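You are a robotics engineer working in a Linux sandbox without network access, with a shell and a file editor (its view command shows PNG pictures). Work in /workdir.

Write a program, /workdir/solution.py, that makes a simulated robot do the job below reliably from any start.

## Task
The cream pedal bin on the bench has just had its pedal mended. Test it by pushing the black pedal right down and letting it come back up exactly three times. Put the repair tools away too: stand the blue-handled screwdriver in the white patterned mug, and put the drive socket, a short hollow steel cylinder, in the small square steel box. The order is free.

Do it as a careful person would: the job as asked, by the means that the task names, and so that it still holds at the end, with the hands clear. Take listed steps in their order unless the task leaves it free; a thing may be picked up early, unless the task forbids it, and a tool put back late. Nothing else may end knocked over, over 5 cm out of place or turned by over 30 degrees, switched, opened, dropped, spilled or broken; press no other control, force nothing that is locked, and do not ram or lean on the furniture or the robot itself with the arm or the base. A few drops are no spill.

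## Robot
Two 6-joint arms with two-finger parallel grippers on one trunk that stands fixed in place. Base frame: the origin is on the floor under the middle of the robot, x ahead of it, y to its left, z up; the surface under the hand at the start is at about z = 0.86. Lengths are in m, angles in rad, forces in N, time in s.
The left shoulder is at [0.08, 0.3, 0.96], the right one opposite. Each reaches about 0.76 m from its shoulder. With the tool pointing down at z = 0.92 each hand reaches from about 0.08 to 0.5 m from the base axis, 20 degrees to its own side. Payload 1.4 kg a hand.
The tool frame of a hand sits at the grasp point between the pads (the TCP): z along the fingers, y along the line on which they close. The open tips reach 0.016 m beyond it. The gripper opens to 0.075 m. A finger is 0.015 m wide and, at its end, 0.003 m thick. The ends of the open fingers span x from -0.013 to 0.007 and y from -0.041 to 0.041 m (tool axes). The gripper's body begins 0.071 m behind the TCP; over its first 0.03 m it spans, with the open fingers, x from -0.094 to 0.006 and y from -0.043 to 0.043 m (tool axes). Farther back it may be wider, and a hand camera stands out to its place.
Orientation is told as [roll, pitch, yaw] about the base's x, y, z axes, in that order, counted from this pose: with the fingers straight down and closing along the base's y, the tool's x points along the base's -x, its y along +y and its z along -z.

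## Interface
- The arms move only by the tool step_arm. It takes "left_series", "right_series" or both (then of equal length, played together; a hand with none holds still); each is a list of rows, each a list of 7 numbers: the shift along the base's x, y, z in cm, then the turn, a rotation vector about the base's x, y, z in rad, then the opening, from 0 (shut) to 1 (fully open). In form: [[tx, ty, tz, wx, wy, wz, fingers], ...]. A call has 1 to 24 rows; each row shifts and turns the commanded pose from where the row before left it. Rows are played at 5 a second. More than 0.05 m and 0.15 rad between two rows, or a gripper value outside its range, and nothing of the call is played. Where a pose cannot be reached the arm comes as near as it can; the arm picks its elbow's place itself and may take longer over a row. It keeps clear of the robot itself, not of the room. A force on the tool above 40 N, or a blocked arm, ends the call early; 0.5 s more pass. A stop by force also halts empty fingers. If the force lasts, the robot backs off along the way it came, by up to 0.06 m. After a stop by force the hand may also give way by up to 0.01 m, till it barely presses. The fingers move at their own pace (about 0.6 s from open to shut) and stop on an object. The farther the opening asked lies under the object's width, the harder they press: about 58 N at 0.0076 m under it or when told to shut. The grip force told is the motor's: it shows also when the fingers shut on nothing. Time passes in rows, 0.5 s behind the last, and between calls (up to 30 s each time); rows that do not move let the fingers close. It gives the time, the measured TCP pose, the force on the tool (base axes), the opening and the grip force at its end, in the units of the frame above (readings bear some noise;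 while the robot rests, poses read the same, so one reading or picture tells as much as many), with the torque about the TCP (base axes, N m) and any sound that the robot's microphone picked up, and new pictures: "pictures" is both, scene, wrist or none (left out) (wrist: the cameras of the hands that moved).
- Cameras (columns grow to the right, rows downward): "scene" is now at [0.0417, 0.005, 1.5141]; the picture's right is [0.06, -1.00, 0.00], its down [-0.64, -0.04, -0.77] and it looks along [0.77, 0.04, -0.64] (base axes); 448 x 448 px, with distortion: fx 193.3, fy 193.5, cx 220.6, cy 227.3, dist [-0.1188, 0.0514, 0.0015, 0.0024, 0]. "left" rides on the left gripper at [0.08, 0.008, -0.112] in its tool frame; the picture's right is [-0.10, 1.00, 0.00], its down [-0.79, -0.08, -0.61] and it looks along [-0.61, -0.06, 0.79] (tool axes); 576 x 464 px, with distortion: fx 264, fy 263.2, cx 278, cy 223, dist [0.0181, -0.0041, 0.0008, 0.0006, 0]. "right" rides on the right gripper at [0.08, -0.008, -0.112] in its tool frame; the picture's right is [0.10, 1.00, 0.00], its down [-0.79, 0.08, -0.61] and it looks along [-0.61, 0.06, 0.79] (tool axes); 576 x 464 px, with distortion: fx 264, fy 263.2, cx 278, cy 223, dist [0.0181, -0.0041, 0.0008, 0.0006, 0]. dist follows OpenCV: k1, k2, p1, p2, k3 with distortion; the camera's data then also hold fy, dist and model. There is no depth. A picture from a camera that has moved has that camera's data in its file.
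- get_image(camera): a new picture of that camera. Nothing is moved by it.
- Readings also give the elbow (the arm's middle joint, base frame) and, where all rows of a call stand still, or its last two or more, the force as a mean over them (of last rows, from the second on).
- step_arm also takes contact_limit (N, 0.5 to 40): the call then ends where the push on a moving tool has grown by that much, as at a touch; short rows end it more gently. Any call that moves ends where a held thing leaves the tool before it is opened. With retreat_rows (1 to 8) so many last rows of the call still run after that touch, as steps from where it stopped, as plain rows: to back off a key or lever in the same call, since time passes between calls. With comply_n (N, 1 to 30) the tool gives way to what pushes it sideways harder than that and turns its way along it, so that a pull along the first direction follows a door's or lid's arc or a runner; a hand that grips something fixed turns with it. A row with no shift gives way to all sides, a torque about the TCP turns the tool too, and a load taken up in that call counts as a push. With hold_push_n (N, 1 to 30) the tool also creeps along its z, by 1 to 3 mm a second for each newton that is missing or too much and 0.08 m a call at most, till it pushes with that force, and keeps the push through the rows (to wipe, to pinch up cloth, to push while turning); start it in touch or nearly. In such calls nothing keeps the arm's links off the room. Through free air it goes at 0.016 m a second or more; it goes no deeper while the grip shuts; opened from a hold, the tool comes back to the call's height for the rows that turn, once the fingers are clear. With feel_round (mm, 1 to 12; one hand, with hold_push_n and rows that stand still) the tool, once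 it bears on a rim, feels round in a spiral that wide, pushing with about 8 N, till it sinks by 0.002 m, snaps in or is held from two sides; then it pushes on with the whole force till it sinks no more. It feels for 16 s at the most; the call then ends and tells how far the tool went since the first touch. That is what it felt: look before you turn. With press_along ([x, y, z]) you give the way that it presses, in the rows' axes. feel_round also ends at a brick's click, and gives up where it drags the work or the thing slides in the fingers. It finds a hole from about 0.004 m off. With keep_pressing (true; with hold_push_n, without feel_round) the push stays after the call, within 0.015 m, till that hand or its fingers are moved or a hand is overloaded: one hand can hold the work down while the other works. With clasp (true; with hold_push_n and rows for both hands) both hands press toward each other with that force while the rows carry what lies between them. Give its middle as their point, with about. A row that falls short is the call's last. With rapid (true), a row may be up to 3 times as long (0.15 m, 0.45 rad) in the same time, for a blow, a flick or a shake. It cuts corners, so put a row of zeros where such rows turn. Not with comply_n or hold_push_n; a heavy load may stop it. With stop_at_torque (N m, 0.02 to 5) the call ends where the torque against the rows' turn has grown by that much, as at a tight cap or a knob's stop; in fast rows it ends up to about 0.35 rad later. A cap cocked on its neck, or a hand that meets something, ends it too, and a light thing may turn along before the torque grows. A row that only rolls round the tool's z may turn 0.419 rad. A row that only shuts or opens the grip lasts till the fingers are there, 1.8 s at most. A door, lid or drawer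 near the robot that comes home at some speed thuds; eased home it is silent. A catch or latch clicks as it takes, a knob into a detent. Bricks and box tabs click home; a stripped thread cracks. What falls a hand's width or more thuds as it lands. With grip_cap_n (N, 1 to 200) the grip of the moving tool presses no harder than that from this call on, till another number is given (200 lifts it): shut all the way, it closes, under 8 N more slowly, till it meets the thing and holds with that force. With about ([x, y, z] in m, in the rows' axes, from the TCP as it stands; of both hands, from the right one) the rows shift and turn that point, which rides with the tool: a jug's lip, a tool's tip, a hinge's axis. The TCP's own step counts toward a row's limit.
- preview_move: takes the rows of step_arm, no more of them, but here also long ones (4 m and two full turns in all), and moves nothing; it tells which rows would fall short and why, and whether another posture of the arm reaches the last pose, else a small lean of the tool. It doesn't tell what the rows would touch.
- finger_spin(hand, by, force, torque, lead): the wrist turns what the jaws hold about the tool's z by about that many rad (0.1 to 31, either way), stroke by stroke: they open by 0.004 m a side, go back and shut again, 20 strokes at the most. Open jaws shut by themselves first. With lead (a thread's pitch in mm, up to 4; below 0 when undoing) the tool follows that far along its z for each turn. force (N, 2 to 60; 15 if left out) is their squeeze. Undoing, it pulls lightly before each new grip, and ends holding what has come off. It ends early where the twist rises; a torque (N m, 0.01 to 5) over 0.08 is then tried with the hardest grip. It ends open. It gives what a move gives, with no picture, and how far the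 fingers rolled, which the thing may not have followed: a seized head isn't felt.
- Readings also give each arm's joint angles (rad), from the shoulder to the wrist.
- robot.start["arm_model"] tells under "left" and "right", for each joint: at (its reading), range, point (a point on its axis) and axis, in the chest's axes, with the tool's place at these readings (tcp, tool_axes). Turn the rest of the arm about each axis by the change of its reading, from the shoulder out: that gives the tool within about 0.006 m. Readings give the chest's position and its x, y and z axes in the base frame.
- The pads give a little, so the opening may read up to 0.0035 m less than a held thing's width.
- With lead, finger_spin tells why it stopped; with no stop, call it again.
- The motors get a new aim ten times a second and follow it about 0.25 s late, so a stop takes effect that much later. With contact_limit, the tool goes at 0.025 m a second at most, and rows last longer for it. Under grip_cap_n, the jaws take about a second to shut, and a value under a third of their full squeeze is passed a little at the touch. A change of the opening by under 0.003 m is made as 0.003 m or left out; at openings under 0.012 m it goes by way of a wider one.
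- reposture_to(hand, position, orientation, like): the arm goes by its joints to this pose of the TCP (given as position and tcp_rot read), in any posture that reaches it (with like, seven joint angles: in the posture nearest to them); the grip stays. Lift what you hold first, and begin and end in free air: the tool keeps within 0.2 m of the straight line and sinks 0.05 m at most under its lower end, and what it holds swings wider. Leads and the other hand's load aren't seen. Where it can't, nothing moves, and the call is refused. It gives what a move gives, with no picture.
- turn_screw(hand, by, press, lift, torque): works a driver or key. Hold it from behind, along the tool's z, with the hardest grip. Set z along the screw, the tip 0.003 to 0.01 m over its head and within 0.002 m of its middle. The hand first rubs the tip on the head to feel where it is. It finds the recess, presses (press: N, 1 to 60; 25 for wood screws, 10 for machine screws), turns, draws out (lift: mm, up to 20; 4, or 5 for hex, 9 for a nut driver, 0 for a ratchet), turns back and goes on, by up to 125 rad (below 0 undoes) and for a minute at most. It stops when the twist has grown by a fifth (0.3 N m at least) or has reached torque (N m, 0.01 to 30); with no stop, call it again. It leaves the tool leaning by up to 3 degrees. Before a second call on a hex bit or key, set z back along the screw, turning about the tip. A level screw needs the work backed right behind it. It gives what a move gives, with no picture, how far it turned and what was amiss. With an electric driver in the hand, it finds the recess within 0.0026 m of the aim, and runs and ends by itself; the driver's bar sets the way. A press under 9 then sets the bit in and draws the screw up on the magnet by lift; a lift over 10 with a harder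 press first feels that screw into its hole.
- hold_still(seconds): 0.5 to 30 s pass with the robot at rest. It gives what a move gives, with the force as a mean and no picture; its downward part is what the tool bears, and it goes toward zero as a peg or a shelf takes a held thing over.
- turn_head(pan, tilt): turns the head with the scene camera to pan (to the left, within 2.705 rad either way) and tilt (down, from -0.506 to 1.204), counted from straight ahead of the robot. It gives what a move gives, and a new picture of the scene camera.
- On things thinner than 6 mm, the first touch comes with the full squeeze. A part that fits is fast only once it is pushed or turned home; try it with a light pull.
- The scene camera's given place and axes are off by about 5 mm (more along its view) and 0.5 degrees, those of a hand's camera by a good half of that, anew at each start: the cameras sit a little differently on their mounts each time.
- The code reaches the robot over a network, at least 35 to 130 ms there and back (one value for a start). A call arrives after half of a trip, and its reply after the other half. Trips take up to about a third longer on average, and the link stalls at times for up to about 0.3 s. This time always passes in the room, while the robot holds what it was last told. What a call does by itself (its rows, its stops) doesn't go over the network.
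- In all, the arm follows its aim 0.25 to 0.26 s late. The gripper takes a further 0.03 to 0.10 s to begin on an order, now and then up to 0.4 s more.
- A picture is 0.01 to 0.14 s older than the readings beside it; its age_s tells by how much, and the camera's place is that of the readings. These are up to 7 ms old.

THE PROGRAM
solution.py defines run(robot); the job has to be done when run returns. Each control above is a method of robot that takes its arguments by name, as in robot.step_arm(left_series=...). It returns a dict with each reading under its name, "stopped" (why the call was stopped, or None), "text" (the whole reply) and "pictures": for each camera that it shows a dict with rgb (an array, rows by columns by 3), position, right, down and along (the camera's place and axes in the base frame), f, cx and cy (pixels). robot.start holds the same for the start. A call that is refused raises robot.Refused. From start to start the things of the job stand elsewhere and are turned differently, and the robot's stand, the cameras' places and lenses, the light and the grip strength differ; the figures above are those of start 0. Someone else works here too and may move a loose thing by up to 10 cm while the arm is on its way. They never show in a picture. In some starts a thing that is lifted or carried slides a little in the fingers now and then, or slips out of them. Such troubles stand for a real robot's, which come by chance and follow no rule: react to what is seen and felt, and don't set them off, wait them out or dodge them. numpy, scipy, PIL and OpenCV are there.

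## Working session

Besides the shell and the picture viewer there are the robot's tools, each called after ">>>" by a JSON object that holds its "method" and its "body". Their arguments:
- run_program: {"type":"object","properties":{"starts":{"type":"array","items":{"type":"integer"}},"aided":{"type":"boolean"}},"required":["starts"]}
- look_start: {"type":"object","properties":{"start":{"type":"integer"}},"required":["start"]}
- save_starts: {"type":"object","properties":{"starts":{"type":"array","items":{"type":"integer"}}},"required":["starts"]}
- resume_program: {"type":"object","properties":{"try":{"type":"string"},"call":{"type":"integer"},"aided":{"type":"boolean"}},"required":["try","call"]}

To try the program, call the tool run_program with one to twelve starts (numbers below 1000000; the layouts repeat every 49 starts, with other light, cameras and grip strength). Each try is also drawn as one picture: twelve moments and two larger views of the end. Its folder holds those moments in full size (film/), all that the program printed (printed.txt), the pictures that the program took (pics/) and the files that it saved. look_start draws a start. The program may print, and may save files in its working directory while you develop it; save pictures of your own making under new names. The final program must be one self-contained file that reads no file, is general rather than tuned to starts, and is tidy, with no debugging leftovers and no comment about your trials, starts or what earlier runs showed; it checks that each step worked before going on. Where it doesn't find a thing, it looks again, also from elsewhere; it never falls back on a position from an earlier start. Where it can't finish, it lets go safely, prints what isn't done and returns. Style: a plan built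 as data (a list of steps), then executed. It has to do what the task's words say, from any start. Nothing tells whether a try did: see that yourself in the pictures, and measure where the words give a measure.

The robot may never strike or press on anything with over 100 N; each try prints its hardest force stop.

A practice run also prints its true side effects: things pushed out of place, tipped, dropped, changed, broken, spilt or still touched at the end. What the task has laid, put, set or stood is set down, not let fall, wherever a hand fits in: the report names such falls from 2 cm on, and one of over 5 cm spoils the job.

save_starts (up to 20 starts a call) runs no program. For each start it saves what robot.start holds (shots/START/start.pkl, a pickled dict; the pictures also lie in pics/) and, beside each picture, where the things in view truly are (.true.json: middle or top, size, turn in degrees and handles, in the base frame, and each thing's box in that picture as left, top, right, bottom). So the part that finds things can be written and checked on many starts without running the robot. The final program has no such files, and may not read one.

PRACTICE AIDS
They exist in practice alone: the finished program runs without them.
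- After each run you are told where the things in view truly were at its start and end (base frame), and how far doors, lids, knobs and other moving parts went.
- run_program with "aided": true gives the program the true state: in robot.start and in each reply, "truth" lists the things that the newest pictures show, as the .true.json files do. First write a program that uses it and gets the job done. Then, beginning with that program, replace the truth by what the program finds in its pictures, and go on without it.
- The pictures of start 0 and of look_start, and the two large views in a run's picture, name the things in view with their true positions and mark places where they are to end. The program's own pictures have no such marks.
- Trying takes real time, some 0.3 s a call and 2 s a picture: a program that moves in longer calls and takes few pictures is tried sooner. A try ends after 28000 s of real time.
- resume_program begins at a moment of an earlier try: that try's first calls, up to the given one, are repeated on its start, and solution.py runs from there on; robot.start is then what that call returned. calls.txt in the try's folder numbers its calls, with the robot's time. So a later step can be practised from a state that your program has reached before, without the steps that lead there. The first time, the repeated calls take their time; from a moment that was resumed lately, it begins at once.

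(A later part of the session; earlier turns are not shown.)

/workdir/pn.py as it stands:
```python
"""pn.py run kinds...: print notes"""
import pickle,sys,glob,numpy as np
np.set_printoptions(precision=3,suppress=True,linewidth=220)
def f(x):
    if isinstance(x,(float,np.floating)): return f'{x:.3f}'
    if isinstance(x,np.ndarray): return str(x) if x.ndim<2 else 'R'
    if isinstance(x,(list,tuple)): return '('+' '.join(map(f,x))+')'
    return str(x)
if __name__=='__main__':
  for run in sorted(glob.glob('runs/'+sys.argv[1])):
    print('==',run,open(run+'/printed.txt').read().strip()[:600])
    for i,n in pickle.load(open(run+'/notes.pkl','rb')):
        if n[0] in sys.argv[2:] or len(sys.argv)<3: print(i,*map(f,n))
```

>>> {"method": "run_program", "body": {"starts": [980,982,984,986,988,990,992,994,996,1000]}}

```text
start 980: the program ran to its end; ended at 259 s after 200 calls; force stops 0; side effects: none; picture: runs/038_start980/film.png
truly, at the start (base frame, m): pedal middle [0.618, 0.05, 0.899], turned to -0.0 degrees (shut 0.0, open 6.0); 70 mm blue screwdriver middle [0.529, 0.141, 0.873], turned 16.0 degrees; site mug top [0.757, 0.302, 0.866], turned 80.0 degrees; 19 mm drive socket middle [0.387, -0.068, 0.875], turned 139.0 degrees; steel back box top [0.458, -0.152, 0.863], turned 125.0 degrees; steel back box middle [0.458, -0.152, 0.872], turned 125.0 degrees; voltage pen middle [0.679, -0.288, 0.87], turned 85.0 degrees; patterned mug middle [0.76, 0.32, 0.913], turned 80.0 degrees; pedal bin middle [0.768, 0.05, 1.032], turned -90.0 degrees
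truly, at the end (base frame, m): pedal middle [0.618, 0.05, 0.899], turned to -0.0 degrees (shut 0.0, open 6.0); 70 mm blue screwdriver middle [0.745, 0.303, 0.943], turned -2.0 degrees; site mug top [0.757, 0.302, 0.866], turned 80.0 degrees; 19 mm drive socket middle [0.457, -0.155, 0.879], turned 128.0 degrees; steel back box top [0.459, -0.15, 0.863], turned 125.0 degrees; stud finder middle [0.41, 0.67, 0.874], turned -80.0 degrees
truly, parts that move: pedal turns from 0 (shut) to 6 (open) degrees: -0 at the start, -0 to 6.5 on the way, -0 at the end; voltage pen switch turns from 0 (shut) to 40 (open) degrees: -0 at the start, -0 to -0 on the way, -0 at the end; stud finder switch turns from 0 (shut) to 40 (open) degrees: -0 at the start, -0 to -0 on the way, -0 at the end; pedal bin lid turns from 0 (shut) to 94 (open) degrees: -0 at the start, -0 to 19.2 on the way, -0 at the end; wall screw slides from 0 (shut) to 20 (open) mm: 0 at the start, 0 to 0 on the way, 0 at the end
MIMIC slip 27 [ 0.4552 -0.1502  0.8845]
put the socket in the box: stopped: the held thing has left the tool
MIMIC slip 148 [0.4446 0.1609 0.8905]
stand the screwdriver in the mug: stopped: the held thing has left the tool
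All done.

start 982: the program ran to its end; ended at 281 s after 225 calls; force stops 0; side effects: back box was pushed out of place; picture: runs/038_start982/film.png
truly, at the start (base frame, m): pedal middle [0.65, 0.043, 0.899], turned to -0.0 degrees (shut 0.0, open 6.0); 70 mm blue screwdriver middle [0.466, 0.231, 0.873], turned -98.0 degrees; 19 mm drive socket middle [0.533, -0.101, 0.875], turned 157.0 degrees; steel back box top [0.698, -0.158, 0.863], turned -35.0 degrees; patterned mug middle [0.619, 0.263, 0.913], turned -76.0 degrees; stud finder switch middle [0.558, 0.52, 0.893], turned to -0.0 degrees (shut 0.0, open 40.0); stud finder middle [0.56, 0.52, 0.874], turned -80.0 degrees; voltage pen middle [0.711, -0.295, 0.87], turned 85.0 degrees; steel back box middle [0.698, -0.158, 0.872], turned -35.0 degrees
truly, at the end (base frame, m): pedal middle [0.65, 0.043, 0.899], turned to -0.0 degrees (shut 0.0, open 6.0); 70 mm blue screwdriver middle [0.628, 0.283, 0.942], turned -161.0 degrees; 19 mm drive socket middle [0.658, -0.126, 0.879], turned 171.0 degrees; steel back box top [0.654, -0.13, 0.863], turned -45.0 degrees; stud finder middle [0.56, 0.52, 0.874], turned -80.0 degrees; extractor nozzle middle [0.501, 0.827, 0.889], turned 1.0 degrees
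truly, parts that move: pedal turns from 0 (shut) to 6 (open) degrees: -0 at the start, -0 to 6.5 on the way, -0 at the end; stud finder switch turns from 0 (shut) to 40 (open) degrees: -0 at the start, -0 to -0 on the way, -0 at the end; pedal bin lid turns from 0 (shut) to 94 (open) degrees: -0 at the start, -0 to 26.6 on the way, -0 at the end; voltage pen switch turns from 0 (shut) to 40 (open) degrees: -0 at the start, -0 to -0 on the way, -0 at the end; laser stand crank turns from 0 (shut) to 1080 (open) degrees: -0 at the start, -0 to -0 on the way, -0 at the end
MIMIC slip 29 [ 0.6929 -0.16    0.8934]
put the socket in the box: stopped: the held thing has left the tool
MIMIC slip 156 [0.5832 0.3246 1.0888]
stand the screwdriver in the mug: stopped: the held thing has left the tool
All done.

start 984: the program ran to its end; ended at 221 s after 161 calls; force stops 0; side effects: none; picture: runs/038_start984/film.png
truly, at the start (base frame, m): pedal middle [0.6, -0.068, 0.899], turned to -0.0 degrees (shut 0.0, open 6.0); 70 mm blue screwdriver middle [0.449, 0.048, 0.873], turned -66.0 degrees; site mug top [0.753, 0.189, 0.866], turned 162.0 degrees; 19 mm drive socket middle [0.524, -0.113, 0.875], turned 37.0 degrees; steel back box middle [0.535, -0.407, 0.872], turned -102.0 degrees; stud finder middle [0.51, 0.52, 0.874], turned -80.0 degrees; voltage pen middle [0.661, -0.406, 0.87], turned 85.0 degrees; voltage pen switch middle [0.656, -0.459, 0.884], turned to -0.0 degrees (shut 0.0, open 40.0); patterned mug middle [0.735, 0.195, 0.913], turned 162.0 degrees; pedal bin middle [0.75, -0.068, 1.032], turned -90.0 degrees
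truly, at the end (base frame, m): pedal middle [0.6, -0.068, 0.899], turned to -0.0 degrees (shut 0.0, open 6.0); 70 mm blue screwdriver middle [0.755, 0.192, 0.951], turned 103.0 degrees; site mug top [0.753, 0.189, 0.866], turned 162.0 degrees; 19 mm drive socket middle [0.538, -0.393, 0.879], turned -9.0 degrees; steel back box top [0.535, -0.407, 0.863], turned -102.0 degrees; stud finder middle [0.51, 0.52, 0.874], turned -80.0 degrees; extractor nozzle middle [0.451, 0.827, 0.889], turned 1.0 degrees; steel back box middle [0.535, -0.407, 0.872], turned -102.0 degrees
truly, parts that move: pedal turns from 0 (shut) to 6 (open) degrees: -0 at the start, -0 to 6.5 on the way, -0 at the end; voltage pen switch turns from 0 (shut) to 40 (open) degrees: -0 at the start, -0 to -0 on the way, -0 at the end; pedal bin lid turns from 0 (shut) to 94 (open) degrees: -0 at the start, -0 to 28 on the way, -0 at the end; wall screw slides from 0 (shut) to 20 (open) mm: 0 at the start, 0 to 0 on the way, 0 at the end
MIMIC slip 27 [ 0.5298 -0.3953  0.9165]
put the socket in the box: stopped: the held thing has left the tool
MIMIC slip 112 [0.4534 0.18   0.8998]
stand the screwdriver in the mug: stopped: the held thing has left the tool
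All done.

start 986: the program ran to its end; ended at 244 s after 186 calls; force stops 0; side effects: none; picture: runs/038_start986/film.png
truly, at the start (base frame, m): pedal middle [0.6, -0.098, 0.899], turned to -0.0 degrees (shut 0.0, open 6.0); 70 mm blue screwdriver middle [0.502, 0.055, 0.873], turned -171.0 degrees; 19 mm drive socket middle [0.462, -0.345, 0.875], turned 160.0 degrees; steel back box middle [0.55, -0.3, 0.872], turned -166.0 degrees; patterned mug middle [0.626, 0.171, 0.913], turned 51.0 degrees; stud finder middle [0.51, 0.57, 0.874], turned -80.0 degrees; voltage pen middle [0.661, -0.436, 0.87], turned 85.0 degrees; voltage pen switch middle [0.656, -0.489, 0.884], turned to -0.0 degrees (shut 0.0, open 40.0); pedal bin middle [0.75, -0.098, 1.032], turned -90.0 degrees
truly, at the end (base frame, m): pedal middle [0.6, -0.098, 0.899], turned to -0.0 degrees (shut 0.0, open 6.0); 70 mm blue screwdriver middle [0.627, 0.155, 0.943], turned -175.0 degrees; 19 mm drive socket middle [0.553, -0.295, 0.879], turned 154.0 degrees; steel back box top [0.551, -0.297, 0.863], turned -166.0 degrees; stud finder switch middle [0.508, 0.57, 0.893], turned to -0.0 degrees (shut 0.0, open 40.0); stud finder middle [0.51, 0.57, 0.874], turned -80.0 degrees
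truly, parts that move: pedal turns from 0 (shut) to 6 (open) degrees: -0 at the start, -0 to 6.5 on the way, -0 at the end; voltage pen switch turns from 0 (shut) to 40 (open) degrees: -0 at the start, -0 to -0 on the way, -0 at the end; stud finder switch turns from 0 (shut) to 40 (open) degrees: -0 at the start, -0 to -0 on the way, -0 at the end; pedal bin lid turns from 0 (shut) to 94 (open) degrees: -0 at the start, -0 to 30.8 on the way, -0 at the end; wall screw slides from 0 (shut) to 20 (open) mm: 0 at the start, 0 to 0 on the way, 0 at the end
MIMIC slip 19 [ 0.4535 -0.3448  0.8908]
put the socket in the box: stopped: the held thing has left the tool
MIMIC slip 136 [0.4583 0.1143 0.9069]
stand the screwdriver in the mug: stopped: the held thing has left the tool
All done.

start 988: the program ran to its end; ended at 285 s after 221 calls; force stops 0; side effects: none; picture: runs/038_start988/film.png
truly, at the start (base frame, m): pedal middle [0.65, -0.162, 0.899], turned to -0.0 degrees (shut 0.0, open 6.0); 70 mm blue screwdriver middle [0.555, -0.067, 0.873], turned 11.0 degrees; site mug top [0.742, 0.166, 0.866], turned -85.0 degrees; 19 mm drive socket middle [0.619, -0.362, 0.875], turned 10.0 degrees; steel back box top [0.489, -0.457, 0.863], turned 179.0 degrees; steel back box middle [0.489, -0.457, 0.872], turned 179.0 degrees; stud finder switch middle [0.558, 0.52, 0.893], turned to -0.0 degrees (shut 0.0, open 40.0); stud finder middle [0.56, 0.52, 0.874], turned -80.0 degrees; patterned mug middle [0.744, 0.147, 0.913], turned -85.0 degrees; voltage pen middle [0.711, -0.5, 0.87], turned 85.0 degrees; voltage pen switch middle [0.706, -0.553, 0.884], turned to -0.0 degrees (shut 0.0, open 40.0); pedal bin middle [0.8, -0.162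, 1.032], turned -90.0 degrees
truly, at the end (base frame, m): pedal middle [0.65, -0.162, 0.899], turned to -0.0 degrees (shut 0.0, open 6.0); 70 mm blue screwdriver middle [0.732, 0.173, 0.943], turned -34.0 degrees; site mug top [0.742, 0.166, 0.866], turned -85.0 degrees; 19 mm drive socket middle [0.495, -0.463, 0.879], turned -11.0 degrees; steel back box top [0.489, -0.457, 0.863], turned 179.0 degrees; steel back box middle [0.489, -0.457, 0.872], turned 179.0 degrees; stud finder middle [0.56, 0.52, 0.874], turned -80.0 degrees; extractor nozzle middle [0.501, 0.827, 0.889], turned 1.0 degrees
truly, parts that move: pedal turns from 0 (shut) to 6 (open) degrees: -0 at the start, -0 to 6.5 on the way, -0 at the end; stud finder switch turns from 0 (shut) to 40 (open) degrees: -0 at the start, -0 to -0 on the way, -0 at the end; voltage pen switch turns from 0 (shut) to 40 (open) degrees: -0 at the start, -0 to -0 on the way, -0 at the end; pedal bin lid turns from 0 (shut) to 94 (open) degrees: -0 at the start, -0 to 32.8 on the way, -0 at the end; wall screw slides from 0 (shut) to 20 (open) mm: 0 at the start, 0 to 0 on the way, 0 at the end
MIMIC slip 29 [ 0.4868 -0.4593  0.8929]
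put the socket in the box: stopped: the held thing has left the tool
MIMIC slip 144 [ 0.5084 -0.0827  0.8875]
stand the screwdriver in the mug: stopped: the held thing has left the tool
All done.

start 990: the program ran to its end; ended at 464 s after 261 calls; force stops 0; side effects: none; picture: runs/038_start990/film.png
truly, at the start (base frame, m): pedal middle [0.6, -0.001, 0.899], turned to -0.0 degrees (shut 0.0, open 6.0); 70 mm blue screwdriver middle [0.55, 0.13, 0.873], turned 61.0 degrees; 19 mm drive socket middle [0.545, -0.041, 0.875], turned -116.0 degrees; steel back box top [0.595, -0.248, 0.863], turned -179.0 degrees; patterned mug middle [0.539, 0.313, 0.913], turned -128.0 degrees; steel back box middle [0.595, -0.248, 0.872], turned -179.0 degrees; voltage pen middle [0.661, -0.339, 0.87], turned 85.0 degrees; stud finder middle [0.51, 0.57, 0.874], turned -80.0 degrees
truly, at the end (base frame, m): pedal middle [0.6, -0.001, 0.899], turned to -0.0 degrees (shut 0.0, open 6.0); 70 mm blue screwdriver middle [0.562, 0.328, 0.943], turned -179.0 degrees; 19 mm drive socket middle [0.579, -0.242, 0.876], turned -157.0 degrees; steel back box top [0.594, -0.248, 0.863], turned -179.0 degrees; stud finder middle [0.51, 0.57, 0.874], turned -80.0 degrees; extractor nozzle middle [0.451, 0.877, 0.889], turned 1.0 degrees; patterned mug middle [0.538, 0.313, 0.913], turned -128.0 degrees
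truly, parts that move: pedal turns from 0 (shut) to 6 (open) degrees: -0 at the start, -0 to 6.5 on the way, -0 at the end; pedal bin lid turns from 0 (shut) to 94 (open) degrees: -0 at the start, -0 to 17.7 on the way, -0 at the end; voltage pen switch turns from 0 (shut) to 40 (open) degrees: -0 at the start, -0 to -0 on the way, -0 at the end; stud finder switch turns from 0 (shut) to 40 (open) degrees: -0 at the start, -0 to -0 on the way, -0 at the end
MIMIC slip 28 [ 0.5889 -0.2514  0.9072]
put the socket in the box: stopped: the held thing has left the tool
put the socket in the box: the socket is not to be found
put the socket in the box: the socket is not to be found
put the socket in the box: no hand can grasp the socket
put the socket in the box: the socket is not to be found
MIMIC slip 209 [0.5251 0.0815 0.9223]
stand the screwdriver in the mug: stopped: the held thing has left the tool
Not done: put the socket in the box

start 992: the program ran to its end; ended at 304 s after 231 calls; force stops 0; side effects: none; picture: runs/038_start992/film.png
truly, at the start (base frame, m): pedal middle [0.6, 0.13, 0.899], turned to -0.0 degrees (shut 0.0, open 6.0); 70 mm blue screwdriver middle [0.5, 0.248, 0.873], turned -171.0 degrees; 19 mm drive socket middle [0.614, -0.027, 0.875], turned 91.0 degrees; steel back box top [0.486, 0.013, 0.863], turned 61.0 degrees; patterned mug middle [0.603, 0.446, 0.913], turned 91.0 degrees; voltage pen middle [0.661, -0.208, 0.87], turned 85.0 degrees; steel back box middle [0.486, 0.013, 0.872], turned 61.0 degrees; pedal bin middle [0.75, 0.13, 1.032], turned -90.0 degrees
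truly, at the end (base frame, m): pedal middle [0.6, 0.13, 0.899], turned to -0.0 degrees (shut 0.0, open 6.0); 70 mm blue screwdriver middle [0.616, 0.429, 0.942], turned 176.0 degrees; site mug top [0.603, 0.427, 0.866], turned 91.0 degrees; 19 mm drive socket middle [0.471, 0.03, 0.879], turned 51.0 degrees; steel back box top [0.469, 0.027, 0.863], turned 55.0 degrees; stud finder middle [0.51, 0.62, 0.874], turned -80.0 degrees; extractor nozzle middle [0.451, 0.927, 0.889], turned 1.0 degrees; patterned mug middle [0.602, 0.446, 0.913], turned 91.0 degrees
truly, parts that move: pedal turns from 0 (shut) to 6 (open) degrees: -0 at the start, -0 to 6.5 on the way, -0 at the end; pedal bin lid turns from 0 (shut) to 94 (open) degrees: -0 at the start, -0 to 34 on the way, -0 at the end; stud finder switch turns from 0 (shut) to 40 (open) degrees: -0 at the start, -0 to -0 on the way, -0 at the end; voltage pen switch turns from 0 (shut) to 40 (open) degrees: -0 at the start, -0 to -0 on the way, -0 at the end; wall screw slides from 0 (shut) to 20 (open) mm: 0 at the start, 0 to 0 on the way, 0 at the end
MIMIC slip 31 [0.4825 0.0263 0.8998]
put the socket in the box: stopped: the held thing has left the tool
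MIMIC slip 155 [0.5671 0.2838 1.0626]
stand the screwdriver in the mug: stopped: the held thing has left the tool
All done.

start 994: the program ran to its end; ended at 283 s after 183 calls; force stops 0; side effects: none; picture: runs/038_start994/film.png
truly, at the start (base frame, m): pedal middle [0.6, -0.137, 0.899], turned to -0.0 degrees (shut 0.0, open 6.0); 70 mm blue screwdriver middle [0.459, 0.032, 0.873], turned 55.0 degrees; site mug top [0.671, 0.104, 0.866], turned 131.0 degrees; 19 mm drive socket middle [0.524, -0.203, 0.875], turned -49.0 degrees; steel back box top [0.516, -0.462, 0.863], turned -155.0 degrees; steel back box middle [0.516, -0.462, 0.872], turned -155.0 degrees; stud finder middle [0.51, 0.57, 0.874], turned -80.0 degrees; voltage pen middle [0.661, -0.475, 0.87], turned 85.0 degrees; patterned mug middle [0.659, 0.118, 0.913], turned 131.0 degrees; voltage pen switch middle [0.656, -0.528, 0.884], turned to -0.0 degrees (shut 0.0, open 40.0); pedal bin middle [0.75, -0.137, 1.032], turned -90.0 degrees
truly, at the end (base frame, m): pedal middle [0.6, -0.137, 0.899], turned to -0.0 degrees (shut 0.0, open 6.0); 70 mm blue screwdriver middle [0.659, 0.102, 0.943], turned 14.0 degrees; site mug top [0.671, 0.104, 0.866], turned 131.0 degrees; 19 mm drive socket middle [0.514, -0.465, 0.879], turned -85.0 degrees; steel back box top [0.516, -0.462, 0.863], turned -155.0 degrees; steel back box middle [0.516, -0.462, 0.872], turned -155.0 degrees; voltage pen switch middle [0.656, -0.528, 0.884], turned to -0.0 degrees (shut 0.0, open 40.0)
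truly, parts that move: pedal turns from 0 (shut) to 6 (open) degrees: -0 at the start, -0 to 6.5 on the way, -0 at the end; voltage pen switch turns from 0 (shut) to 40 (open) degrees: -0 at the start, -0 to -0 on the way, -0 at the end; pedal bin lid turns from 0 (shut) to 94 (open) degrees: -0 at the start, -0 to 13.8 on the way, -0 at the end
MIMIC slip 20 [ 0.5231 -0.2001  0.9158]
put the socket in the box: stopped: the held thing has left the tool
put the socket in the box: the hand's camera does not see the box
MIMIC slip 152 [0.6596 0.1077 1.1291]
stand the screwdriver in the mug: stopped: the held thing has left the tool
stand the screwdriver in the mug: no hand can grasp the screwdriver
stand the screwdriver in the mug: no hand can grasp the screwdriver
stand the screwdriver in the mug: no hand can grasp the screwdriver
stand the screwdriver in the mug: no hand can grasp the screwdriver
Not done: stand the screwdriver in the mug

start 996: the program ran to its end; ended at 240 s after 171 calls; force stops 0; side effects: none; picture: runs/038_start996/film.png
truly, at the start (base frame, m): pedal middle [0.642, -0.05, 0.899], turned to -0.0 degrees (shut 0.0, open 6.0); 70 mm blue screwdriver middle [0.551, 0.205, 0.873], turned 128.0 degrees; site mug top [0.715, 0.184, 0.866], turned 27.0 degrees; 19 mm drive socket middle [0.524, -0.268, 0.875], turned -51.0 degrees; steel back box top [0.536, -0.192, 0.863], turned 98.0 degrees; steel back box middle [0.536, -0.192, 0.872], turned 98.0 degrees; voltage pen middle [0.703, -0.388, 0.87], turned 85.0 degrees; voltage pen switch middle [0.698, -0.441, 0.884], turned to -0.0 degrees (shut 0.0, open 40.0); stud finder middle [0.61, 0.57, 0.874], turned -80.0 degrees; patterned mug middle [0.732, 0.192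, 0.913], turned 27.0 degrees
truly, at the end (base frame, m): pedal middle [0.642, -0.05, 0.899], turned to -0.0 degrees (shut 0.0, open 6.0); 70 mm blue screwdriver middle [0.725, 0.176, 0.942], turned 150.0 degrees; site mug top [0.715, 0.184, 0.866], turned 27.0 degrees; 19 mm drive socket middle [0.517, -0.181, 0.883], turned -78.0 degrees; steel back box top [0.534, -0.192, 0.863], turned 98.0 degrees; stud finder middle [0.61, 0.57, 0.874], turned -80.0 degrees
truly, parts that move: pedal turns from 0 (shut) to 6 (open) degrees: -0 at the start, -0 to 6.5 on the way, -0 at the end; voltage pen switch turns from 0 (shut) to 40 (open) degrees: -0 at the start, -0 to -0 on the way, -0 at the end; pedal bin lid turns from 0 (shut) to 94 (open) degrees: -0 at the start, -0 to 21.5 on the way, -0 at the end; stud finder switch turns from 0 (shut) to 40 (open) degrees: -0 at the start, -0 to -0 on the way, -0 at the end; wall screw slides from 0 (shut) to 20 (open) mm: 0 at the start, 0 to 0 on the way, 0 at the end
MIMIC slip 24 [ 0.5399 -0.1991  0.9231]
put the socket in the box: stopped: the held thing has left the tool
MIMIC slip 102 [0.5709 0.1607 0.9231]
stand the screwdriver in the mug: stopped: the held thing has left the tool
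All done.

start 1000: the program ran to its end; ended at 212 s after 168 calls; force stops 0; side effects: none; picture: runs/038_start1000/film.png
truly, at the start (base frame, m): pedal middle [0.6, 0.012, 0.899], turned to -0.0 degrees (shut 0.0, open 6.0); 70 mm blue screwdriver middle [0.451, 0.199, 0.873], turned 96.0 degrees; 19 mm drive socket middle [0.478, -0.123, 0.875], turned -51.0 degrees; steel back box top [0.58, -0.297, 0.863], turned -79.0 degrees; steel back box middle [0.58, -0.297, 0.872], turned -79.0 degrees; patterned mug middle [0.62, 0.315, 0.913], turned 125.0 degrees; voltage pen middle [0.661, -0.326, 0.87], turned 85.0 degrees; stud finder middle [0.51, 0.57, 0.874], turned -80.0 degrees
truly, at the end (base frame, m): pedal middle [0.6, 0.012, 0.899], turned to -0.0 degrees (shut 0.0, open 6.0); 70 mm blue screwdriver middle [0.643, 0.302, 0.942], turned -179.0 degrees; site mug top [0.631, 0.3, 0.866], turned 125.0 degrees; 19 mm drive socket middle [0.583, -0.296, 0.879], turned -92.0 degrees; steel back box top [0.58, -0.297, 0.863], turned -79.0 degrees; stud finder middle [0.51, 0.57, 0.874], turned -80.0 degrees; extractor nozzle middle [0.451, 0.877, 0.889], turned 1.0 degrees
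truly, parts that move: pedal turns from 0 (shut) to 6 (open) degrees: -0 at the start, -0 to 6.5 on the way, -0 at the end; pedal bin lid turns from 0 (shut) to 94 (open) degrees: -0 at the start, -0 to 27.5 on the way, -0 at the end; stud finder switch turns from 0 (shut) to 40 (open) degrees: -0 at the start, -0 to -0 on the way, -0 at the end; voltage pen switch turns from 0 (shut) to 40 (open) degrees: -0 at the start, -0 to -0 on the way, -0 at the end; wall screw slides from 0 (shut) to 20 (open) mm: 0 at the start, 0 to 0 on the way, 0 at the end
MIMIC slip 29 [ 0.579  -0.2964  0.8809]
put the socket in the box: stopped: the held thing has left the tool
MIMIC slip 155 [0.6233 0.2989 1.1216]
stand the screwdriver in the mug: stopped: the held thing has left the tool
All done.
```

```bash
cd /workdir; cat /tmp/c.py; python /tmp/c.py '038_start982' 22 62 | cut -c1-220; python pn.py '038_start990' boxed; python pn.py '038_start994' blue bare boxed; python pn.py '038_start9[89][0468]' boxed | grep -v MIMIC | grep -v "stopped"
```

```text
"""c.py run from to: list calls with commanded and measured"""
import sys;sys.path.insert(0,'/workdir')
from tl import *
np.set_printoptions(precision=3,suppress=True,linewidth=220)
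st,L=pickle.load(open(glob.glob('/workdir/runs/'+sys.argv[1])[0]+'/log.pkl','rb'));state=dict(st)
a,b=int(sys.argv[2]),int(sys.argv[3])
for i,e in enumerate(L):
    prev=dict(state);state.update(e['reply'])
    if not a<=i+1<=b: continue
    if e['control']!='step_arm': print(i+1,e['control'],e['args'] if e['control']!='reposture_to' else '');continue
    for h in('left','right'):
        if h+'_series' in e['args']:
            r=np.array(e['args'][h+'_series']);arm=[x for x in Body(FakeRobot(state)).arms if x.name==h][0]
            print(i+1,h[0],len(r),'cmd',r[:,:3].sum(0)/100,'moved',np.array(state[h+'_position'])-prev[h+'_position'],'at',arm.pose[0],'z',arm.pose[1][:,2],'F',np.array(state[h+'_force']).round(0),'op',state[h+'_opening'],(e['reply']['stopped'] or '')[:50],e['reply'].get('heard') or '')
22 r 4 cmd [ 0.   -0.    0.05] moved [-0.011 -0.003  0.035] at [ 0.514 -0.11   0.903] z [ 0.562  0.28  -0.778] F [ 3.  1. -3.] op 0.0258  
23 get_image {'camera': 'scene'}
24 r 6 cmd [ 0.135 -0.065  0.046] moved [ 0.134 -0.063  0.059] at [ 0.648 -0.173  0.962] z [ 0.733  0.134 -0.667] F [-10.  -2.  -4.] op 0.0258  
25 get_image {'camera': 'right'}
26 r 5 cmd [ 0.036  0.011 -0.063] moved [ 0.034  0.009 -0.067] at [ 0.682 -0.163  0.895] z [ 0.724  0.13  -0.678] F [-6. -1. -0.] op 0.0258  
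27 get_image {'camera': 'right'}
28 r 2 cmd [0.01  0.004 0.003] moved [0.014 0.003 0.005] at [ 0.696 -0.16   0.9  ] z [ 0.733  0.132 -0.667] F [-10.  -4.  -2.] op 0.0258  
29 r 1 cmd [-0.004  0.001  0.   ] moved [-0.003  0.    -0.007] at [ 0.693 -0.16   0.893] z [ 0.727  0.131 -0.674] F [4. 1. 0.] op 0.0258  
30 r 1 cmd [0. 0. 0.] moved [0. 0. 0.] at [ 0.693 -0.16   0.893] z [ 0.728  0.13  -0.673] F [5. 1. 0.] op 0.0378  
31 r 2 cmd [0. 0. 0.] moved [0.001 0.    0.   ] at [ 0.694 -0.16   0.894] z [ 0.73   0.131 -0.67 ] F [7. 2. 1.] op 0.0251  
32 hold_still {'seconds': 1.5}
33 r 2 cmd [0.    0.    0.027] moved [-0.004 -0.001  0.014] at [ 0.69  -0.161  0.908] z [ 0.714  0.129 -0.688] F [ 0. -1. -4.] op 0.0249  
34 reposture_to 
35 r 7 cmd [-0.154  0.053  0.008] moved [-0.154  0.053  0.001] at [ 0.533 -0.109  0.907] z [ 0.579  0.229 -0.783] F [5. 2. 0.] op 0.0249  
36 r 3 cmd [ 0.   -0.   -0.01] moved [ 0.001  0.001 -0.005] at [ 0.534 -0.108  0.903] z [ 0.588  0.231 -0.775] F [ 6.  2. -1.] op 0.0249  
37 r 2 cmd [-0.     0.    -0.006] moved [ 0.001 -0.    -0.002] at [ 0.535 -0.108  0.9  ] z [ 0.592  0.232 -0.772] F [2. 1. 1.] op 0.0249  
38 r 1 cmd [ 0.    -0.     0.006] moved [-0.    -0.001  0.   ] at [ 0.534 -0.109  0.9  ] z [ 0.59   0.231 -0.774] F [-1.  1. -2.] op 0.0249  
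39 r 2 cmd [0. 0. 0.] moved [0. 0. 0.] at [ 0.534 -0.108  0.9  ] z [ 0.591  0.231 -0.773] F [ 1.  0. -0.] op 0.05  
40 r 5 cmd [-0.029 -0.011  0.085] moved [-0.027 -0.011  0.08 ] at [ 0.507 -0.12   0.981] z [ 0.589  0.233 -0.774] F [-4. -2. -4.] op 0.05  
41 get_image {'camera': 'scene'}
42 r 2 cmd [-0.015 -0.004 -0.023] moved [-0.014 -0.005 -0.018] at [ 0.494 -0.125  0.963] z [ 0.653  0.21  -0.728] F [5. 2. 1.] op 0.05  
43 get_image {'camera': 'right'}
44 r 4 cmd [ 0.018  0.01  -0.052] moved [ 0.018  0.011 -0.042] at [ 0.512 -0.114  0.92 ] z [ 0.664  0.216 -0.716] F [ 0. -1.  2.] op 0.05  
45 get_image {'camera': 'right'}
46 r 5 cmd [ 0.019  0.006 -0.034] moved [ 0.013  0.005 -0.039] at [ 0.525 -0.109  0.881] z [ 0.653  0.21  -0.728] F [-4. -2.  0.] op 0.05  
47 r 1 cmd [0.005 0.    0.   ] moved [0.006 0.003 0.001] at [ 0.531 -0.105  0.883] z [ 0.658  0.213 -0.722] F [-4. -2. -2.] op 0.05  
48 r 2 cmd [ 0.     0.    -0.006] moved [ 0.003  0.    -0.001] at [ 0.534 -0.105  0.882] z [ 0.666  0.214 -0.714] F [ 0. -0.  2.] op 0.05  
49 r 2 cmd [ 0.     0.    -0.006] moved [ 0.001  0.    -0.006] at [ 0.535 -0.105  0.876] z [ 0.665  0.214 -0.716] F [1. 0. 1.] op 0.05  
50 r 2 cmd [ 0.     0.    -0.006] moved [ 0.001  0.    -0.005] at [ 0.536 -0.105  0.872] z [ 0.666  0.214 -0.714] F [0. 0. 2.] op 0.05  
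51 r 2 cmd [ 0.     0.    -0.006] moved [-0.001  0.    -0.003] at [ 0.535 -0.105  0.868] z [ 0.666  0.214 -0.714] F [0. 0. 5.] op 0.05  
52 r 2 cmd [ 0.     0.    -0.006] moved [ 0.001 -0.001 -0.   ] at [ 0.536 -0.106  0.868] z [ 0.668  0.213 -0.713] F [0. 1. 6.] op 0.05  
53 r 2 cmd [ 0.     0.    -0.006] moved [ 0.     0.    -0.001] at [ 0.536 -0.106  0.867] z [ 0.672  0.211 -0.709] F [-5. -1. 10.] op 0.0498  
54 r 1 cmd [0.    0.    0.011] moved [0.    0.    0.001] at [ 0.536 -0.106  0.868] z [ 0.674  0.211 -0.708] F [-4. -2.  2.] op 0.05  
55 r 1 cmd [0.    0.    0.008] moved [0. 0. 0.] at [ 0.536 -0.106  0.868] z [ 0.672  0.211 -0.709] F [-2. -0. -1.] op 0.05  
56 r 1 cmd [-0.01  -0.004  0.   ] moved [-0.005 -0.002 -0.   ] at [ 0.531 -0.108  0.868] z [ 0.678  0.213 -0.703] F [6. 3. 0.] op 0.05  
57 r 1 cmd [-0.005 -0.002  0.   ] moved [-0.004 -0.002  0.   ] at [ 0.527 -0.11   0.868] z [ 0.676  0.215 -0.705] F [ 5.  2. -0.] op 0.05  
58 r 2 cmd [0. 0. 0.] moved [-0.    -0.003 -0.   ] at [ 0.527 -0.113  0.868] z [ 0.679  0.208 -0.704] F [ 2.  1. -0.] op 0.0245  
59 get_image {'camera': 'right'}
60 r 4 cmd [ 0.   -0.    0.05] moved [-0.01  -0.002  0.036] at [ 0.516 -0.115  0.904] z [ 0.645  0.196 -0.738] F [-1.  0. -2.] op 0.0245  
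61 get_image {'camera': 'scene'}
62 r 7 cmd [ 0.144 -0.052  0.045] moved [ 0.144 -0.049  0.05 ] at [ 0.66  -0.164  0.954] z [ 0.776  0.134 -0.616] F [-7. -1. -2.] op 0.0245  
== runs/038_start990 MIMIC slip 28 [ 0.5889 -0.2514  0.9072]
put the socket in the box: stopped: the held thing has left the tool
put the socket in the box: the socket is not to be found
put the socket in the box: the socket is not to be found
put the socket in the box: no hand can grasp the socket
put the socket in the box: the socket is not to be found
MIMIC slip 209 [0.5251 0.0815 0.9223]
stand the screwdriver in the mug: stopped: the held thing has left the tool
Not done: put the socket in the box
39 boxed 0.328 690 None
68 boxed 0.266 720 None
97 boxed 0.268 720 None
115 boxed 0.337 690 None
== runs/038_start994 MIMIC slip 20 [ 0.5231 -0.2001  0.9158]
put the socket in the box: stopped: the held thing has left the tool
put the socket in the box: the hand's camera does not see the box
MIMIC slip 152 [0.6596 0.1077 1.1291]
stand the screwdriver in the mug: stopped: the held thing has left the tool
stand the screwdriver in the mug: no hand can grasp the screwdriver
stand the screwdriver in the mug: no hand can grasp the screwdriver
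stand the screwdriver in the mug: no hand can grasp the screwdriver
stand the screwdriver in the mug: no hand can grasp the screwdriver
Not done: stand the screwdriver in the 
43 boxed 0.128 780 None
75 boxed 0.574 756 (0.554 [ 0.525 -0.476  0.876] R 1)
163 blue 0.005
169 blue 0.006
175 blue 0.008
181 blue 0.005
All done.
75 boxed 0.538 754 (0.569 [ 0.46  -0.152  0.883] R 1)
All done.
38 boxed 0.452 780 (0.556 [ 0.545 -0.389  0.883] R 1)
All done.
65 boxed 0.448 720 (0.577 [ 0.555 -0.294  0.876] R 1)
All done.
75 boxed 0.422 644 (0.601 [ 0.497 -0.465  0.871] R 0)
put the socket in the box: the socket is not to be found
put the socket in the box: the socket is not to be found
put the socket in the box: no hand can grasp the socket
put the socket in the box: the socket is not to be found
Not done: put the socket in the box
39 boxed 0.328 690 None
68 boxed 0.266 720 None
97 boxed 0.268 720 None
115 boxed 0.337 690 None
put the socket in the box: the hand's camera does not see the box
stand the screwdriver in the mug: no hand can grasp the screwdriver
stand the screwdriver in the mug: no hand can grasp the screwdriver
stand the screwdriver in the mug: no hand can grasp the screwdriver
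stand the screwdriver in the mug: no hand can grasp the screwdriver
Not done: stand the screwdriver in the 
43 boxed 0.128 780 None
75 boxed 0.574 756 (0.554 [ 0.525 -0.476  0.876] R 1)
All done.
35 boxed 0.405 754 None
```

View /workdir/runs/038_start982/film.png

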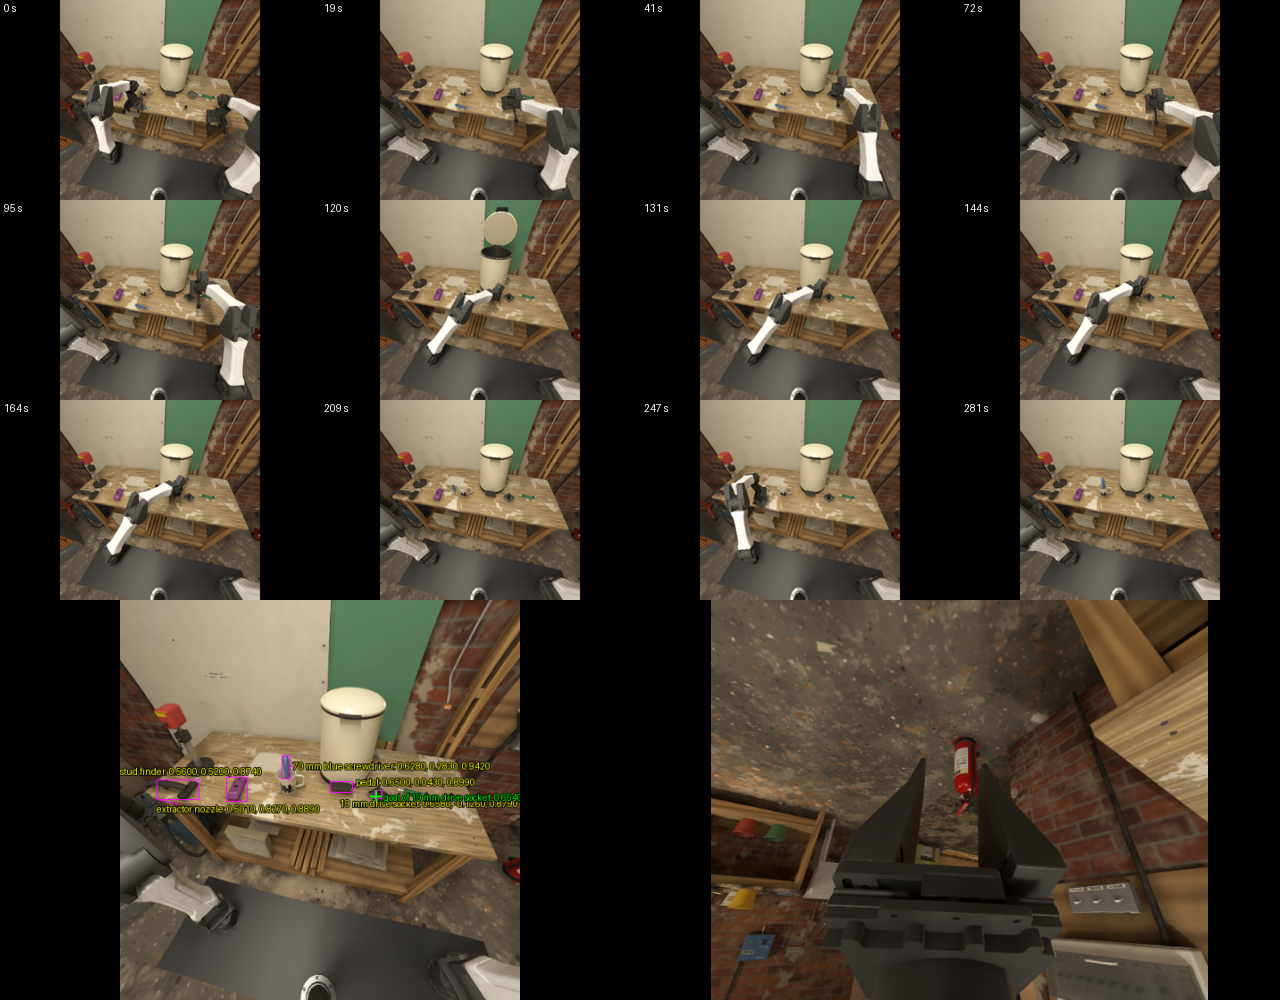

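```bash
cd /workdir; cat /tmp/p.py; python /tmp/c.py '038_start990' 30 118 | grep get_image; python /tmp/c.py '038_start994' 20 45 | grep get_image;  python /tmp/c.py '038_start994' 155 170 | grep get_image; python pn.py '038_start994' spot glance | tail -32
```

```text
"""p.py cols scale run:call,call ... : pictures of the calls, with the noted fits"""
import sys;sys.path.insert(0,'/workdir')
from tl import *
from vision import *
from vz import grid as G
ims=[];lab=[]
for spec in sys.argv[3:]:
    run,calls=spec.split(':');run=glob.glob('/workdir/runs/'+run)[0]
    st,L=pickle.load(open(run+'/log.pkl','rb'));N=pickle.load(open(run+'/notes.pkl','rb'))
    for c in map(int,calls.split(',')):
        for h,p in L[c-1]['reply']['pictures'].items():
            im=straight(p).copy()
            try:
                v=View(p,np.array(p['position'])+0.2*np.array(p['along']),0.5,[])
                for i,n in N:
                    if i==c and n[0] in('spot','glance') and n[2] is not None: draw(v,n[1],Fit(*n[2]),im)
            except Trouble: pass
            ims.append(im[30:-30,30:-30]);lab.append(f'{run.split("_start")[1]}:{c}')
G(ims,'viz/a.png',int(sys.argv[1]),float(sys.argv[2]),lab)
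36 get_image {'camera': 'scene'}
38 get_image {'camera': 'right'}
40 get_image {'camera': 'scene'}
42 get_image {'camera': 'scene'}
44 get_image {'camera': 'scene'}
46 get_image {'camera': 'right'}
48 get_image {'camera': 'scene'}
50 get_image {'camera': 'right'}
51 get_image {'camera': 'scene'}
53 get_image {'camera': 'right'}
54 get_image {'camera': 'scene'}
57 get_image {'camera': 'left'}
58 get_image {'camera': 'scene'}
60 get_image {'camera': 'left'}
61 get_image {'camera': 'scene'}
65 get_image {'camera': 'scene'}
67 get_image {'camera': 'right'}
69 get_image {'camera': 'scene'}
71 get_image {'camera': 'scene'}
73 get_image {'camera': 'scene'}
75 get_image {'camera': 'right'}
77 get_image {'camera': 'scene'}
79 get_image {'camera': 'right'}
80 get_image {'camera': 'scene'}
82 get_image {'camera': 'right'}
83 get_image {'camera': 'scene'}
86 get_image {'camera': 'left'}
87 get_image {'camera': 'scene'}
89 get_image {'camera': 'left'}
90 get_image {'camera': 'scene'}
94 get_image {'camera': 'scene'}
96 get_image {'camera': 'right'}
98 get_image {'camera': 'scene'}
100 get_image {'camera': 'scene'}
102 get_image {'camera': 'scene'}
104 get_image {'camera': 'right'}
106 get_image {'camera': 'right'}
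112 get_image {'camera': 'scene'}
114 get_image {'camera': 'right'}
116 get_image {'camera': 'scene'}
118 get_image {'camera': 'scene'}
28 get_image {'camera': 'scene'}
30 get_image {'camera': 'right'}
34 get_image {'camera': 'scene'}
36 get_image {'camera': 'scene'}
38 get_image {'camera': 'scene'}
40 get_image {'camera': 'right'}
42 get_image {'camera': 'right'}
45 get_image {'camera': 'scene'}
160 get_image {'camera': 'scene'}
162 get_image {'camera': 'left'}
164 get_image {'camera': 'scene'}
166 get_image {'camera': 'scene'}
168 get_image {'camera': 'left'}
170 get_image {'camera': 'scene'}
162 spot mug (0.207 [0.605 0.054 0.88 ] R 0)
164 glance pedal (0.509 [ 0.597 -0.136  0.904] R 0)
164 glance mug (0.230 [0.675 0.102 0.86 ] R 0)
164 glance screwdriver (0.307 [0.771 0.125 0.872] R 0)
164 glance box (0.422 [ 0.518 -0.465  0.86 ] R 0)
166 glance pedal (0.506 [ 0.596 -0.136  0.904] R 0)
166 glance mug (0.232 [0.675 0.102 0.86 ] R 0)
166 glance screwdriver (0.309 [0.771 0.124 0.872] R 0)
166 glance box (0.416 [ 0.518 -0.465  0.86 ] R 0)
168 spot mug (0.187 [0.615 0.049 0.869] R 0)
170 glance pedal (0.504 [ 0.597 -0.136  0.904] R 0)
170 glance mug (0.226 [0.675 0.102 0.86 ] R 0)
170 glance screwdriver (0.308 [0.771 0.125 0.872] R 0)
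170 glance box (0.416 [ 0.518 -0.464  0.86 ] R 0)
172 glance pedal (0.506 [ 0.596 -0.136  0.904] R 0)
172 glance mug (0.231 [0.675 0.102 0.86 ] R 0)
172 glance screwdriver (0.323 [0.771 0.124 0.872] R 0)
172 glance box (0.417 [ 0.518 -0.464  0.86 ] R 0)
174 spot mug (0.197 [0.601 0.055 0.885] R 0)
176 glance pedal (0.509 [ 0.596 -0.136  0.904] R 0)
176 glance mug (0.227 [0.675 0.102 0.86 ] R 0)
176 glance screwdriver (0.311 [0.771 0.124 0.872] R 0)
176 glance box (0.418 [ 0.518 -0.465  0.86 ] R 0)
178 glance pedal (0.503 [ 0.597 -0.136  0.904] R 0)
178 glance mug (0.233 [0.675 0.102 0.86 ] R 0)
178 glance screwdriver (0.309 [0.771 0.124 0.873] R 0)
178 glance box (0.421 [ 0.518 -0.465  0.86 ] R 0)
180 spot mug (0.202 [0.608 0.053 0.879] R 0)
182 glance pedal (0.509 [ 0.596 -0.136  0.904] R 0)
182 glance mug (0.231 [0.678 0.105 0.86 ] R 0)
182 glance screwdriver (0.309 [0.771 0.124 0.873] R 0)
182 glance box (0.420 [ 0.518 -0.465  0.86 ] R 0)
```

```bash
cd /workdir; export OMP_NUM_THREADS=1 OPENBLAS_NUM_THREADS=1; python /tmp/p.py 3 0.8 '038_start990:38,67,106' '038_start994:30,42,162'
```

```text
(no output)
```

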